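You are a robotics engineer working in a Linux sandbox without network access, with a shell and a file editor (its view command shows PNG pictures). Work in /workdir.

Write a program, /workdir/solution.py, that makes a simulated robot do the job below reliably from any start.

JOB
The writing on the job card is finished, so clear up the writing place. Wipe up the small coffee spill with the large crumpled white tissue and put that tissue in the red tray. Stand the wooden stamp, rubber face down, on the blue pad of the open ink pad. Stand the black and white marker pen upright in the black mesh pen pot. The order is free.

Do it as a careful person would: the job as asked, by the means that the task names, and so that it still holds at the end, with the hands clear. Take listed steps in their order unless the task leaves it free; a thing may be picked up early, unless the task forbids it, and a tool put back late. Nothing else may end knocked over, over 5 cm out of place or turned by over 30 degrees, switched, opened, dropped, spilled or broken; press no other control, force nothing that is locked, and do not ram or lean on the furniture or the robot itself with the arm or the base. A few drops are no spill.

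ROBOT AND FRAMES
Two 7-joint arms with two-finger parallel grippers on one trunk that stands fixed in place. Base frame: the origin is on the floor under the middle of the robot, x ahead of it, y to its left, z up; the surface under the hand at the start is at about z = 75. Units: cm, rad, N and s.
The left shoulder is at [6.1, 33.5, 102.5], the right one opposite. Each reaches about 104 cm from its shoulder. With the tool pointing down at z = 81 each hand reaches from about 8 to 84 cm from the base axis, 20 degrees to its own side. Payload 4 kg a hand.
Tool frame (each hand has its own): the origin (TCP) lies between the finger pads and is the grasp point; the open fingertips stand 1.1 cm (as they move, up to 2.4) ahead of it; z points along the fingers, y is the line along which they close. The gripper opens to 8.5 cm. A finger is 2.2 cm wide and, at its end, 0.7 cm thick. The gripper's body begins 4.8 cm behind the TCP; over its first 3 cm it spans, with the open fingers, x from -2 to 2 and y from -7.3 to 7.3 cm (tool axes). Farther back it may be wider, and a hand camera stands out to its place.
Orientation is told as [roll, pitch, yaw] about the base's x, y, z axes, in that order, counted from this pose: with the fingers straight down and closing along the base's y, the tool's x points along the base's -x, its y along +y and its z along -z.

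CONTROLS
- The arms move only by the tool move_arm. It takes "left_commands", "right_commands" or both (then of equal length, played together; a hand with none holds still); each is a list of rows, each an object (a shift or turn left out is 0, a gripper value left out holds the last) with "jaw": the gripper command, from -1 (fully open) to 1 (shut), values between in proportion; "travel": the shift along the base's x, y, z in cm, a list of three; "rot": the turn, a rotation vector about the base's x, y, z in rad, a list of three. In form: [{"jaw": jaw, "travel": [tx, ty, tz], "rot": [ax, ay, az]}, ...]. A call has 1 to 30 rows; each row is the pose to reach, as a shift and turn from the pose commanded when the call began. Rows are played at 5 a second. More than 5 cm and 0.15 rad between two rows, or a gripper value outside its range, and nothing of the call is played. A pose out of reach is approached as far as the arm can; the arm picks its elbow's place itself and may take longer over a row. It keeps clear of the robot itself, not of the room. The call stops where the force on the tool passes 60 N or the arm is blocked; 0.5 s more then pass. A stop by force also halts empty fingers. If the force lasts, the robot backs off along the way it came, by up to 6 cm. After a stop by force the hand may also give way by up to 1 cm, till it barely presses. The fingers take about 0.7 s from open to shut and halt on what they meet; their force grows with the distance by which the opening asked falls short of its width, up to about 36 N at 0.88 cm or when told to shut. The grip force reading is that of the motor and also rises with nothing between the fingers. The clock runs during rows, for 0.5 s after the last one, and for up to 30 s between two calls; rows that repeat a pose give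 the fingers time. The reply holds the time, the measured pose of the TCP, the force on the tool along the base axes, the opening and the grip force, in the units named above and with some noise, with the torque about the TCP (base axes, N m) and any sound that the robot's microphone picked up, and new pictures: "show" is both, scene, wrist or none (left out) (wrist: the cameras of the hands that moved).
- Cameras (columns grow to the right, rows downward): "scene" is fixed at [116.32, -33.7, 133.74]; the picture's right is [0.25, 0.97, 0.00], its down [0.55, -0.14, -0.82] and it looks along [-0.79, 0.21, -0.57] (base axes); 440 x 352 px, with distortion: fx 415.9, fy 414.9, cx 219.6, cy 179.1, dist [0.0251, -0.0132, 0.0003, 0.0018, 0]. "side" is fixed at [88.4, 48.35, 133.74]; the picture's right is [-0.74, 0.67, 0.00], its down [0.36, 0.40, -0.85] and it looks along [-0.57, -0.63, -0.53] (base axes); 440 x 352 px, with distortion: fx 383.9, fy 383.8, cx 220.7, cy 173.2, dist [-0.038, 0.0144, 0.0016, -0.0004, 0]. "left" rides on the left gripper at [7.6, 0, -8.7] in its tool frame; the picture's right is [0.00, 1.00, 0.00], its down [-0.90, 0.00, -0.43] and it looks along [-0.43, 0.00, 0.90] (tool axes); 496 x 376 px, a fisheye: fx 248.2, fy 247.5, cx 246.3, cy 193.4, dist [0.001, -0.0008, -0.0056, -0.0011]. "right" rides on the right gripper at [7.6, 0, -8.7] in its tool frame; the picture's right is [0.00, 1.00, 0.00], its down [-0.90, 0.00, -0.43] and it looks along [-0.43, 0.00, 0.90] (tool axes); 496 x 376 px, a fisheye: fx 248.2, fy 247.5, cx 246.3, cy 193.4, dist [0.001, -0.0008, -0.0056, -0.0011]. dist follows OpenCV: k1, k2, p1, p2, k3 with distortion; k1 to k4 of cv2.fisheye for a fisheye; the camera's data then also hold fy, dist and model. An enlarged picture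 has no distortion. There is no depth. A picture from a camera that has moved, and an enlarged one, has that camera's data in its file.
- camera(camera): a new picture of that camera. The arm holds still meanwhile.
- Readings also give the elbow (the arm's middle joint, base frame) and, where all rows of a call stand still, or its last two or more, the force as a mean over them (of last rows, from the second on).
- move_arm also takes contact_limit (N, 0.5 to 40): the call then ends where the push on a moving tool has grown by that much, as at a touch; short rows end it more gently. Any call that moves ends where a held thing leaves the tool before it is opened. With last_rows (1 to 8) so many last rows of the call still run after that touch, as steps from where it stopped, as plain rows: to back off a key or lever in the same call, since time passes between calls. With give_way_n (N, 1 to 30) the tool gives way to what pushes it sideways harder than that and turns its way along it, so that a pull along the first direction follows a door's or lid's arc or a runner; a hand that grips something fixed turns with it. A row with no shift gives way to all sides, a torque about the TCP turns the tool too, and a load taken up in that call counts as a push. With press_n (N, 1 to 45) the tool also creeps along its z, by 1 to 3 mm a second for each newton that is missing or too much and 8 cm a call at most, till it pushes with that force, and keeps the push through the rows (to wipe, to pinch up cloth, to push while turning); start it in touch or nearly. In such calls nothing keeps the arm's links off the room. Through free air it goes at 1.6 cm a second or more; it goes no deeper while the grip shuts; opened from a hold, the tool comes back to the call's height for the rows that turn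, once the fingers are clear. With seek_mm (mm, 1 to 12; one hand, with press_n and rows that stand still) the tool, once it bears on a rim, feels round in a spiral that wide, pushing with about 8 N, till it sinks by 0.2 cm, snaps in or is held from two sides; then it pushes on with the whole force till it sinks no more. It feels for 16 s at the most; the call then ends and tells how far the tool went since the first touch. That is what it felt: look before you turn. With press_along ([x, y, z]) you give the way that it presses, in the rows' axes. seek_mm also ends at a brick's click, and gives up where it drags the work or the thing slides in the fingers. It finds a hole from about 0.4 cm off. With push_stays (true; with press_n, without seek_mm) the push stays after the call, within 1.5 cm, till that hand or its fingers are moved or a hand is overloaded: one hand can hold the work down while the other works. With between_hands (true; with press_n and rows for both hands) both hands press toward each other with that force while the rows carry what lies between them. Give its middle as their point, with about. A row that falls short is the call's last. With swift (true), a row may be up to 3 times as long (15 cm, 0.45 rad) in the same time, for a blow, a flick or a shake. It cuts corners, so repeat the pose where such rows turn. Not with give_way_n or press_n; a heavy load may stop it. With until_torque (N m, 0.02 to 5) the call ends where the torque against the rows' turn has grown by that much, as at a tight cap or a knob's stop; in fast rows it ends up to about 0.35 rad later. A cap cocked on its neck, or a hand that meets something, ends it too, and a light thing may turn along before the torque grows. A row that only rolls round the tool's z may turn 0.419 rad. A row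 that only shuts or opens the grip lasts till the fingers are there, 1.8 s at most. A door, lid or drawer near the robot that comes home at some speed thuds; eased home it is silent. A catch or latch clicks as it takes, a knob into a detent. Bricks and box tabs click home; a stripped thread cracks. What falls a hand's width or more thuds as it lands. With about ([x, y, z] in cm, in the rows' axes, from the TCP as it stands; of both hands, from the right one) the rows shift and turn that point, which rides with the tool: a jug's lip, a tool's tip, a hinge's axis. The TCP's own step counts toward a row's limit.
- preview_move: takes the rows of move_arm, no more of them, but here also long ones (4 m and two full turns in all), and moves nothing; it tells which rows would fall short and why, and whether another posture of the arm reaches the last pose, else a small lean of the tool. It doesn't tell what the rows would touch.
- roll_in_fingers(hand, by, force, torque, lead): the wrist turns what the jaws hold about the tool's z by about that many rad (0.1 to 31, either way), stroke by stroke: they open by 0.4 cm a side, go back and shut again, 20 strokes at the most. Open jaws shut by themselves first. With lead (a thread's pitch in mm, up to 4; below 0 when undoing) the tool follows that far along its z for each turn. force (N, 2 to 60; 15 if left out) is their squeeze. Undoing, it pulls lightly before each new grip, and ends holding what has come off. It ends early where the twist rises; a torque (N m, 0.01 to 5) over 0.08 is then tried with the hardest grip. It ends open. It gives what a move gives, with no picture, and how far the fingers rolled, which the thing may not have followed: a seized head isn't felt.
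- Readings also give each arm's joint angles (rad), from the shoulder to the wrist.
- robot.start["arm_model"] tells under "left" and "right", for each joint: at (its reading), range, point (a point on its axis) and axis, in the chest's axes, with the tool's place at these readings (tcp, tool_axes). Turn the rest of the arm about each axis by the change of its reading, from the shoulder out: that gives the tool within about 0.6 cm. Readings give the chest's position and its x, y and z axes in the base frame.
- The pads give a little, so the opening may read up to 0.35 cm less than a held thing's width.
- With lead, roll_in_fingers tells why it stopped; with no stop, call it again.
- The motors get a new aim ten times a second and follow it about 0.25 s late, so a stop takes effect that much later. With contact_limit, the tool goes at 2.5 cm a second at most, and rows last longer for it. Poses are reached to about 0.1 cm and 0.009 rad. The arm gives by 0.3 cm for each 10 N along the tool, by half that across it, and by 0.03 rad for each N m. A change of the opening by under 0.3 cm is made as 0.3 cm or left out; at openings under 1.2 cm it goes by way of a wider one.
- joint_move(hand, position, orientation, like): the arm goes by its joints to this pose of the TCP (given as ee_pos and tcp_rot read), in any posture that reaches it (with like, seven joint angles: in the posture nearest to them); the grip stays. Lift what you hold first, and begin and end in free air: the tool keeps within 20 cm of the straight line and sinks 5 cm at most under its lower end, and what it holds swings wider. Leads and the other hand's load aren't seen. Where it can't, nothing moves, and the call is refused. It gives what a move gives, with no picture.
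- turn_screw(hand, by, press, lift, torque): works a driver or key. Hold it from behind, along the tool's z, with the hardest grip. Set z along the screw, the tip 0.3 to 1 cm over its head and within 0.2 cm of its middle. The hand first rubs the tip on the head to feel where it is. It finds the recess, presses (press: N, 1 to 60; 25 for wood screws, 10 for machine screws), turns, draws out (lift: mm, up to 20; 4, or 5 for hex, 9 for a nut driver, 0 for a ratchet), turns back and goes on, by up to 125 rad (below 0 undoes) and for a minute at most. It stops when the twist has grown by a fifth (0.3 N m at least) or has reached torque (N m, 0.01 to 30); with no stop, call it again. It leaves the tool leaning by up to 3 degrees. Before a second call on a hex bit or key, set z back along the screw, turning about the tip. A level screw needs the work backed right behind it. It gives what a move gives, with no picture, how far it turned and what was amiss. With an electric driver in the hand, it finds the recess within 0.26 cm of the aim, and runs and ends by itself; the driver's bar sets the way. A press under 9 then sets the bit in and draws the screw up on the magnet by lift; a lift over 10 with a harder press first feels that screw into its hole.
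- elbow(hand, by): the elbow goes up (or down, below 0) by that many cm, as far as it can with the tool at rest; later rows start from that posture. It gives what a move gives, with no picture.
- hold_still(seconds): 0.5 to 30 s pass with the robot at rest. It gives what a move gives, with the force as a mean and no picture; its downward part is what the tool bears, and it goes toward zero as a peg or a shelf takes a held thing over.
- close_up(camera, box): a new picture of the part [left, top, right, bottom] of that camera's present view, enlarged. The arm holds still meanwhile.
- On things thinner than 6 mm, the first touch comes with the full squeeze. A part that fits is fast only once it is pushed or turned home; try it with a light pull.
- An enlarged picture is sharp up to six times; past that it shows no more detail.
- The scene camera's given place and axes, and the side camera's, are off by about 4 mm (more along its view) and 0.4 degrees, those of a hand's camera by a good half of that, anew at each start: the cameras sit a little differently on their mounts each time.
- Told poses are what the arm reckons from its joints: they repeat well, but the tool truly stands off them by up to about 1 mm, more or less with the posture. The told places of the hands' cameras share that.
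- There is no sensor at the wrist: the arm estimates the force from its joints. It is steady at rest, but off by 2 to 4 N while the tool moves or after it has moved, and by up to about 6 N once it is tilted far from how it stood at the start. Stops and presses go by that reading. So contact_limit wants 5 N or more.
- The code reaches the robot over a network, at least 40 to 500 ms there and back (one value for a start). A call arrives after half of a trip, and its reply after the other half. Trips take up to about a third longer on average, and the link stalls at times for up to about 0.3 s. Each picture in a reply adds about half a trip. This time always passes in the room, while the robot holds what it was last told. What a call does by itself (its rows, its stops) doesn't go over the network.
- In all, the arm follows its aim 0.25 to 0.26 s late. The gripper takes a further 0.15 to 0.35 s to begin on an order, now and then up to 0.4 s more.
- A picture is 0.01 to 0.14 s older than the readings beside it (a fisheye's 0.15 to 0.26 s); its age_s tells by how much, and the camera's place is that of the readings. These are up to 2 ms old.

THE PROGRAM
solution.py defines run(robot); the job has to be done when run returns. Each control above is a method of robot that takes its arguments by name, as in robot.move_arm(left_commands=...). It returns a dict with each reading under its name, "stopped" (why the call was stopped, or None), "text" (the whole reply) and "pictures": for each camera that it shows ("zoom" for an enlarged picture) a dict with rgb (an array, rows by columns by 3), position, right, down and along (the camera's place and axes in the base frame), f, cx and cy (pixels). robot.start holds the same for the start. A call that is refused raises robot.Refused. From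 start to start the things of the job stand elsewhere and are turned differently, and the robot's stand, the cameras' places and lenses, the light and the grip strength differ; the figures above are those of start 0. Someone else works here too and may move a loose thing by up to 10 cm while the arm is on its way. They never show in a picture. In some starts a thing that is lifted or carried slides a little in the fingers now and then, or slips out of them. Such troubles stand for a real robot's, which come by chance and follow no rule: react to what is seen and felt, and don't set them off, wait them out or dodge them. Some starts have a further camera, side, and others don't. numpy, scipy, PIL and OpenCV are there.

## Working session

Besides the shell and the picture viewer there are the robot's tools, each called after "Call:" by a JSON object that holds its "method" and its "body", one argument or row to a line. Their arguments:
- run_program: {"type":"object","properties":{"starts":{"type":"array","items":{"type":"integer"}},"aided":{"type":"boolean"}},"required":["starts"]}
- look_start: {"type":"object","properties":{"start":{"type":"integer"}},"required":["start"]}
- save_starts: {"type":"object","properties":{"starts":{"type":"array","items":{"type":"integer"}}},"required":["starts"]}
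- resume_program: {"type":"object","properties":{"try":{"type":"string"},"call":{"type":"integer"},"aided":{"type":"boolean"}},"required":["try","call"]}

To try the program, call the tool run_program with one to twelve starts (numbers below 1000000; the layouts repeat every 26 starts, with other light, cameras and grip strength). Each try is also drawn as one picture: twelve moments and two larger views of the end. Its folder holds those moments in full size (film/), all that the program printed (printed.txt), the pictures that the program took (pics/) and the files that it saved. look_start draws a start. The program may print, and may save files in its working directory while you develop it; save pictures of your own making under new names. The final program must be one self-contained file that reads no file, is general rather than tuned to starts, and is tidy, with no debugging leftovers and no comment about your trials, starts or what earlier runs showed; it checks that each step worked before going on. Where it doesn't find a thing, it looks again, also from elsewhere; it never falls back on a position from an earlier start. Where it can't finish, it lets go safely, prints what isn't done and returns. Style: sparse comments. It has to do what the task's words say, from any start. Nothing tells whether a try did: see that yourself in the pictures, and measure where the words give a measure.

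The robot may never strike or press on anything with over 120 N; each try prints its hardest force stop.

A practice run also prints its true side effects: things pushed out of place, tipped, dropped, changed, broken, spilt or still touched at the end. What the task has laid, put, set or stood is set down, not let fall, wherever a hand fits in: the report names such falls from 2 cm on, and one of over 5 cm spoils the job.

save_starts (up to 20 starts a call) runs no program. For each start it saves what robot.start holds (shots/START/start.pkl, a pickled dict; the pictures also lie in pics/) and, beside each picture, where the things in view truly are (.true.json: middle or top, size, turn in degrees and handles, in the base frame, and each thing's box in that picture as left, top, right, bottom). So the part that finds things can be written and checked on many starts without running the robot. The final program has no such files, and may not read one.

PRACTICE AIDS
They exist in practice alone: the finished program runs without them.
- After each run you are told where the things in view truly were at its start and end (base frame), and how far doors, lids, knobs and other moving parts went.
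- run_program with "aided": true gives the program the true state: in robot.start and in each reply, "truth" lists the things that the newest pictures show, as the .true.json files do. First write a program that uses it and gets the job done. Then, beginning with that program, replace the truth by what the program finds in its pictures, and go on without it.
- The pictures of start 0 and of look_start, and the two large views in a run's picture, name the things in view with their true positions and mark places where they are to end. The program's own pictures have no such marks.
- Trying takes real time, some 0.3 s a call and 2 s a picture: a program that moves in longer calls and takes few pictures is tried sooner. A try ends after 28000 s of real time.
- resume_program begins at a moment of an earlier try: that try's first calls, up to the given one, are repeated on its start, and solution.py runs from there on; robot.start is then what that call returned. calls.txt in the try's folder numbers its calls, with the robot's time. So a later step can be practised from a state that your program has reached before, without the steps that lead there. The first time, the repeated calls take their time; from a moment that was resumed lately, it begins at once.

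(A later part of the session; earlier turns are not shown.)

```bash
cd /workdir; sed -n 1010,1328p solution.py
```

```text
    def choose_hold(self, holds, target):
        return self.first_in_reach([(self.hold_cost(hold) + more, hold, [shifted(hold.pose, up * UP) for up in (11, 0, 11)] + poses)
                                    for hold in sorted(holds, key=self.hold_cost)[:40] for more, _, poses in self.places(hold, target)[:4]])

    # Taking and setting down

    def take(self, name, holds_of, target, opening):
        """Gets a thing into the fingers, in a hold that suits its target."""
        for _ in range(7):
            if self.hold and not self.hold.standoff:
                self.put_back()
            if self.hold:
                return
            place, thing = self.known(target), self.known(name)
            self.things[name] = None
            better = self.roomier(name, thing, holds_of)
            if better:
                self.shift(thing, better, partial(holds_from_above, holds_of), opening)
            else:
                self.grasp(thing, self.choose_hold(holds_of(thing), place), holds_of, opening)
        raise Setback(f"the {name} could not be pinned down")

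    def roomier(self, name, thing, holds_of):
        """A much better way for a fallen thing to lie, if there is one: the marker as it lay at first, the stamp turned."""
        def cost(other):
            end = other.at + 5.5 * heading(other.yaw)
            return min(map(self.hold_cost, holds_of(other))) - 2 * min(self.room.gaps(end[None])[0], end[0] - self.room.near_edge() - 4, 2)
        if thing.lying:
            others = [replace(thing, yaw=thing.yaw + change) for change in np.radians(np.arange(60, 301, 30))]
        elif name == "marker" and self.at_first[name] and apart(thing.at, self.at_first[name].at) > 2:
            others = [self.at_first[name]]
        else:
            return None
        best = min(others, key=cost)
        return best if cost(best) + 6 < cost(thing) else None

    def shift(self, thing, goal, holds_of, opening):
        """Takes a thing so that putting it back lays it as the goal lies."""
        def laying(hold):
            return min(ends, key=lambda end: 30 * np.linalg.norm(end.foot - hold.foot) + self.cost(end.pose)).pose
        ends = holds_of(goal)
        ways = [(hold, laying(hold)) for hold in holds_of(thing)]
        hold = self.first_in_reach([(self.hold_cost(hold) + self.cost(end) + abs(end[3] - hold.pose[3]), hold,
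                                     [shifted(pose, up * UP) for pose in (hold.pose, end) for up in (11, 0, 11)]) for hold, end in ways])
        self.grasp(thing, hold, holds_of, opening)
        if self.hold:
            self.hold.pose = laying(self.hold)

    def grasp(self, thing, hold, holds_of, opening):
        """Nears a thing by stages, then grips and lifts it, unless it turns out to have moved."""
        name = hold.name
        self.things[name] = thing
        self.failed.append(hold.pose)
        view = self.travel(shifted(hold.pose, 11 * UP), opening)
        for near in (False, True):
            if near:
                view = self.arm.move(shifted(hold.pose, 4.5 * UP), stride=0.6, look=True, contact_limit=12)
            seen, planned = self.find(name, [view], self.things[name].at), hold.pose
            if seen:
                hold = min(holds_of(seen), key=lambda other: np.abs(other.pose - planned) @ (0.02, 0.02, 0, 1, 1))
            self.things[name] = seen or Thing(thing.at)
            if not seen or apart(hold.pose, planned) > 2 or np.abs(hold.pose - planned)[3:].max() > 0.3:
                self.failed.pop()
                return
        self.arm.move(np.r_[hold.pose[:2], self.arm.pose[2], hold.pose[3:]], stride=1.5)
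        left = self.arm.feel(hold.pose)
        if left > 1.6:
            raise Setback(f"the hand met something on its way to the {name}")
        if left > 0.5:  # it lies on something low
            self.rise(0.4)
        self.arm.grip(0)
        self.hold = hold
        self.check_hold()
        self.failed.pop()
        self.rise(3, 1.0)
        self.check_hold()
        self.things[name] = None

    def holding(self):
        low, high = HELD_WIDTHS[self.hold.name]
        return low < self.arm.width < high

    def check_hold(self):
        if not self.holding():
            raise Setback(f"the {self.hold.name} is not in the fingers")

    def measure_hold(self, view):
        """Follows a stamp or marker that has slid in the fingers."""
        self.check_hold()
        hold, place, tool = self.hold, view.pose[:3], axes(view.pose)
        if hold.name == "stamp":
            knob = hold.foot + STAMP_KNOB * hold.attitude[:, 2]
            knob, attitude, score = held_stamp(view, place + tool @ knob, tool @ hold.attitude)
            if score > 0.7:
                hold.foot, hold.attitude = tool.T @ (knob - STAMP_KNOB * attitude[:, 2] - place), tool.T @ attitude
        elif hold.name == "marker":
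            angle, tip, score = held_marker(view, MARKER_GRIP, np.linalg.norm(hold.foot - MARKER_GRIP))
            if score > 1.5:
                hold.foot, hold.attitude = tip, turn(0, np.pi + angle)

    def bring(self, target):
        """Carries the load to beside the target, looks at both and moves over it; returns the pose that sets it down."""
        searched = None
        for _ in range(5):
            try:
                standoff, over, planned = self.first_in_reach(self.places(self.hold, self.known(target)))
            except OutOfReach:
                self.unwind()
                self.search(target)
                raise Setback(f"the {target} is out of reach") from None
            view = self.travel(standoff)
            self.measure_hold(view)
            seen = self.find(target, [self.past_load(view)], self.things[target].at) or searched
            if not seen:
                searched = self.search(target)
                continue
            self.things[target] = seen
            place = min((pose for _, pose in self.hold.standing(seen)), key=lambda pose: np.abs(pose - planned)[3:].sum())
            if apart(place, planned) < 2.5 and np.abs(place - planned)[3:].max() < 0.13:
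                self.arm.move(place + over - planned, stride=2.0)
                return place
        raise Setback(f"the {target} could not be pinned down")

    def set_down(self, place, opening, slack):
        """Lowers the load till it stands, at most `slack` below its place, lets go and draws back."""
        left = self.arm.feel(shifted(place, -slack * UP), limit=5)
        self.check_hold()
        if left > max(slack, 0) + 1.5:
            self.rise(3)
            raise Setback(f"the {self.hold.name} met something on its way down")
        self.let_go(opening)

    def let_go(self, opening):
        self.arm.grip(opening)
        self.hold = None
        self.arm.move(shifted(self.arm.pose, -7 * axes(self.arm.pose)[:, 2]), stride=1.2)

    def recover(self, setback):
        """Gets the hand clear after a setback; returns the name of the load if that was lost."""
        self.arm.play([self.arm.pose] * 2)
        lost = self.hold.name if self.hold and not self.holding() else None
        if lost:
            self.things[lost], self.hold = Thing(np.r_[self.arm.pose[:2], TABLE]), None
        with suppress(Setback):
            if isinstance(setback, OutOfReach):
                self.unwind()
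            elif self.arm.pose[2] < TABLE + 20:
                self.rise(6)
        return lost

    def put_back(self):
        hold = self.hold
        self.travel(shifted(hold.pose, 5 * UP))
        self.check_hold()
        self.arm.feel(shifted(hold.pose, -0.2 * UP))
        self.things[hold.name] = Thing(np.r_[hold.pose[:2], TABLE])
        self.let_go(self.arm.width + 2.5)

    # The stamp

    def place_stamp(self):
        self.take("stamp", stamp_holds, "pad", 7.0)
        self.set_down(self.bring("pad"), 7.0, 4.0)
        self.things["stamp"] = Thing(self.things["pad"].at + STAMP_KNOB * UP)

    def stamp_is_on_pad(self):
        view, pad = self.inspect("pad", 3, 20)
        stamp = self.find("stamp", [view], pad.at)
        self.things["stamp"] = stamp or self.things.get("stamp")
        if not stamp or stamp.lying:
            return False
        return within(pad, PAD_SIZE, stamp.at + box_corners((-3, 3), (-1.6, 1.6), (0,)) @ turn(stamp.yaw).T, -0.2).all()

    # The marker

    def place_marker(self):
        self.take("marker", marker_holds, "pot", 4.2)
        place = self.bring("pot")
        self.set_down(place, self.arm.width + 1.1, min(2.5, (place[:3] + axes(place) @ FINGER_HEEL)[2] - POT_RIM + 0.3))

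    def marker_is_in_pot(self):
        """Looks for its white barrel inside the pot's rim, from right above and if need be from one side."""
        for beyond, aside in ((CAMERA[0], 0), (0, 13)):
            view, pot = self.inspect("pot", beyond, 26, aside)
            lying = None if aside else self.find("marker", [view], pot.at)
            if lying and lying.score > 0.7 and POT_RADIUS + 0.5 < apart(lying.at, pot.at) < 12:  # it would show through the mesh
                self.things["marker"] = lying
                return False
            grid = Grid.around(pot.at, 3.4, 0.1)
            inside = np.hypot(grid.x - pot.at[0], grid.y - pot.at[1]) < 3.4
            if (plan_view([view], "pale", grid, POT_RIM, 0) * inside).sum() * grid.step ** 2 > 0.9:
                return True
        return False

    # The spill and the tissue

    def wipe_and_bin(self):
        self.spill = self.spill or self.search("spill")
        self.take("tissue", lambda tissue: tissue_holds(tissue, self.things.get("tray")), "tray" if self.wiped else "spill", 5.0)
        if not self.wiped:
            self.wipe()
        self.arm.feel(self.bring("tray"))
        self.check_hold()
        self.arm.grip(4.0)
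        self.hold = None
        self.things["tissue"] = Thing(self.things["tray"].at + 1.4 * UP)
        with suppress(Setback):
            self.shed()

    def wipe(self):
        """Rubs the tissue over the spill, a little lower each time, till the table looks clean."""
        spill, foot = self.spill, self.hold.foot.copy()
        yaw = min(YAWS, key=lambda yaw: abs(yaw - self.arm.pose[3]) + sum(
            self.cost(pose_at(spill.at + beyond * heading(yaw), yaw, 0, foot)) for beyond in (-3, 3)))
        along, across = heading(yaw), heading(yaw + np.pi / 2)
        phases = np.linspace(0, 2 * np.pi, 31)[1:, None]
        aim = spill.at
        for count in range(7):
            centre = pose_at(aim, yaw, 0, foot)
            self.travel(shifted(centre, 5 * UP))
            self.check_hold()
            self.soaked = True
            self.arm.move(centre, stride=1.5)
            for length, width in ((2.5, 2.0), (1.0, 1.5), (2.0, 3.0)):
                self.arm.must_play([shifted(centre, shift) for shift in length * np.sin(2 * phases) * along + width * np.sin(3 * phases) * across])
            self.hold.foot = foot.copy()
            foot[2] = max(foot[2] - 0.4, 2.7)
            self.rise(5, 2.0)
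            aim = self.find_stain(0.1 + 0.1 * count ** 2)
            if aim is None:
                self.wiped = True
                return
        raise Setback("the spill does not come off")

    def find_stain(self, allowed):
        """Where coffee is left, if anywhere. Glare can hide a drop, so it looks from two sides."""
        spill = self.spill
        poses = [np.r_[spill.at + turn(yaw) @ (2, side, height), yaw, 0] for yaw in YAWS for side in (-9, 9) for height in (14, 18, 22)]
        for _ in range(2):
            options = [(pose[2] - TABLE + 6 * abs(pose[3] - self.arm.pose[3]) + self.cost(pose, True), pose, [pose]) for pose in poses]
            view = self.travel(self.first_in_reach(options))
            area, worst, seen = stain_left(self.past_load(view), spill.at)
            if area > allowed or seen < 0.7:
                return worst
            poses = [pose for pose in poses if apart(pose[:3] + axes(pose) @ CAMERA, view.camera["position"]) > 13]
        return None

    def shed(self):
        """Draws the open hand off the tissue. If that clings to a finger, stirs it off on the tray's floor."""
        tray, pose = self.things["tray"], self.arm.pose
        floor = pose_at(tray.at + 0.55 * UP, pose[3], pose[4], (0, 0, 2.3))
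        over = shifted(floor, 5.5 * UP)
        ways = [(abs(bearing) + 2 * up, shifted(over, (7 + 2.5 * abs(bearing)) * heading(pose[3] + bearing) + up * UP))
                for bearing in (0, -0.7, 0.7, -1.4, 1.4) for up in (0, 4)]
        away = min(ways, key=lambda way: way[0] + self.cost(way[1], True))[1]
        phases = np.linspace(0, 4 * np.pi, 17)[1:]
        stir = [turn(tray.yaw) @ (2.5 * np.sin(phase), 0.7 * np.sin(2 * phase), 0) for phase in phases]
        for lower in (0, 0.1, 0.2, 0.3, 0.3):
            risen = np.r_[self.arm.pose[:2], over[2:]]
            if tissue_in_tray(self.arm.move(risen, away, stride=1.5, look=True), tray):
                return
            self.arm.move(shifted(away, 2 * UP), shifted(over, 2 * UP), stride=2.0)
            self.arm.feel(shifted(floor, -lower * UP))
            self.arm.must_play([shifted(self.arm.aim, shift) for shift in stir], 2 + 1.5 * np.cos(phases))

    def tissue_is_in_tray(self):
        return self.wiped and tissue_in_tray(*self.inspect("tray", 3, 16))

    # The whole

    def attempt(self, work, is_done, done=False):
        """Works till the check passes. The check comes first for what is done already or may have slipped into the pot or tray."""
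        for count in range(12):
            try:
                if not done:
                    work()
                    done = True
                if is_done():
                    return True
                done = False
            except Setback as setback:
                print("Setback:", setback)
                with suppress(Setback):
                    done |= self.recover(setback) in ("marker", "tissue")
                    if self.hold and count % 3 == 2:
                        self.put_back()
        for release in (self.put_back, lambda: self.let_go(6.0)):
            with suppress(Setback):
                if self.hold:
                    release()
        return False

    def marker_first(self):
        """Whether the stamp would be more in the way of the marker's grip on its pad than where it is."""
        stamp, pad, marker = (self.things.get(name) for name in ("stamp", "pad", "marker"))
        if not (stamp and pad and marker):
            return False
        costs = []
        for self.things["stamp"] in (Thing(pad.at + STAMP_KNOB * UP), stamp):
            costs.append(min(map(self.hold_cost, marker_holds(marker))))
        return costs[0] > costs[1] + 0.5

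    def run(self):
        self.prepare()
        tasks = [("the stamp is not on the ink pad", self.place_stamp, self.stamp_is_on_pad),
                 ("the marker is not in the pen pot", self.place_marker, self.marker_is_in_pot)]
        if self.marker_first():
            tasks.reverse()
        tasks.append(("the tissue is not in the tray", self.wipe_and_bin, self.tissue_is_in_tray))
        done = [self.attempt(work, is_done) for _, work, is_done in tasks]
        done[:2] = [was and self.attempt(work, is_done, was) for was, (_, work, is_done) in zip(done, tasks[:2])]
        with suppress(Setback):
            self.arm.move(np.r_[self.arm.pose[:2], max(self.arm.pose[2], TABLE + 22), self.arm.pose[3:]])
        return [task[0] for task, was in zip(tasks, done) if not was] + ["the spill is not wiped up"] * (not self.wiped)


def run(robot):
    undone = Job(robot).run()
    print("Not done: " + "; ".join(undone) if undone else "The writing place is cleared.")
```

```bash
cd /workdir; sed -n 985,1009p solution.py; for s in 050_start221 051_start226 051_start230; do echo == $s; ls runs/$s/film | tr '\n' ' '; echo; awk '$4!="preview_move"{n++; if(n>=41 && n<=50) printf "%d(%s) %s; ", n,$1,$2}' runs/$s/calls.txt; echo; done; cat runs/051_start226/pics/042_right.json | head -c 600
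```

```text
            self.arm.take_posture(STATIONS[0], ELBOW_OUT)

    def first_in_reach(self, options):
        """Of options (cost, choice, poses), the cheapest choice whose poses the arm reaches."""
        for cost, choice, poses in sorted(options, key=lambda option: option[0])[:20]:
            if cost < 150 and self.arm.can_reach(poses):
                return choice
        raise OutOfReach("no pose for the next step is in reach")

    def places(self, hold, target):
        """The options for setting a thing down, as poses: to look from, over the target, to let go at."""
        beyond, aside, above = hold.standoff
        options = []
        for awkward, pose in hold.standing(target):
            over = shifted(pose, above * UP)
            standoffs = [shifted(over, turn(pose[3]) @ (beyond, side, 0)) for side in {-aside, aside}]
            cost, standoff = min(((self.cost(way, aside > 0, hold), way) for way in standoffs), key=lambda pair: pair[0])
            poses = [standoff, over, pose]
            options.append((awkward + cost + self.cost(pose, load=hold) + self.arm.strain(over), poses, poses))
        return sorted(options, key=lambda option: option[0])

    def hold_cost(self, hold):
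        tried = sum(apart(hold.pose, pose) < 2.5 and abs(wrap(hold.pose[3] - pose[3])) < 0.5 for pose in self.failed)
        return hold.awkward + 15 * tried + self.cost(hold.pose) + self.arm.strain(shifted(hold.pose, 11 * UP))

== 050_start221
00_0s.png 01_13s.png 02_32s.png 03_44s.png 04_65s.png 05_80s.png 06_97s.png 07_109s.png 08_130s.png 09_145s.png 10_180s.png 11_199s.png 
41(49) 123.0; 42(50) 129.9; 43(51) 131.3; 44(53) 134.1; 45(54) 136.8; 46(55) 138.6; 47(56) 145.4; 48(57) 152.2; 49(58) 159.2; 50(59) 160.6; 
== 051_start226
00_0s.png 01_14s.png 02_33s.png 03_47s.png 04_61s.png 05_81s.png 06_92s.png 07_114s.png 08_127s.png 09_147s.png 10_175s.png 11_189s.png 
41(51) 107.2; 42(52) 113.8; 43(53) 120.3; 44(54) 126.9; 45(55) 128.1; 46(57) 130.4; 47(58) 132.8; 48(59) 134.2; 49(60) 140.8; 50(61) 147.4; 
== 051_start230
00_0s.png 01_21s.png 02_41s.png 03_55s.png 04_69s.png 05_82s.png 06_101s.png 07_115s.png 08_130s.png 09_151s.png 10_186s.png 11_202s.png 
41(52) 123.6; 42(53) 130.2; 43(54) 136.8; 44(55) 138.1; 45(57) 140.5; 46(58) 142.7; 47(59) 144.3; 48(60) 150.9; 49(61) 157.6; 50(62) 164.2; 
{"position": [43.82, -26.49, 97.79], "right": [0.9656, -0.2599, 0.0045], "down": [-0.0912, -0.3224, 0.9422], "along": [-0.2435, -0.9102, -0.3351], "f": 248.2, "cx": 246.3, "cy": 193.4, "fy": 247.5, "dist": [0.001, -0.0008, -0.0056, -0.0011], "model": "fisheye", "age_s": 0.161}
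```

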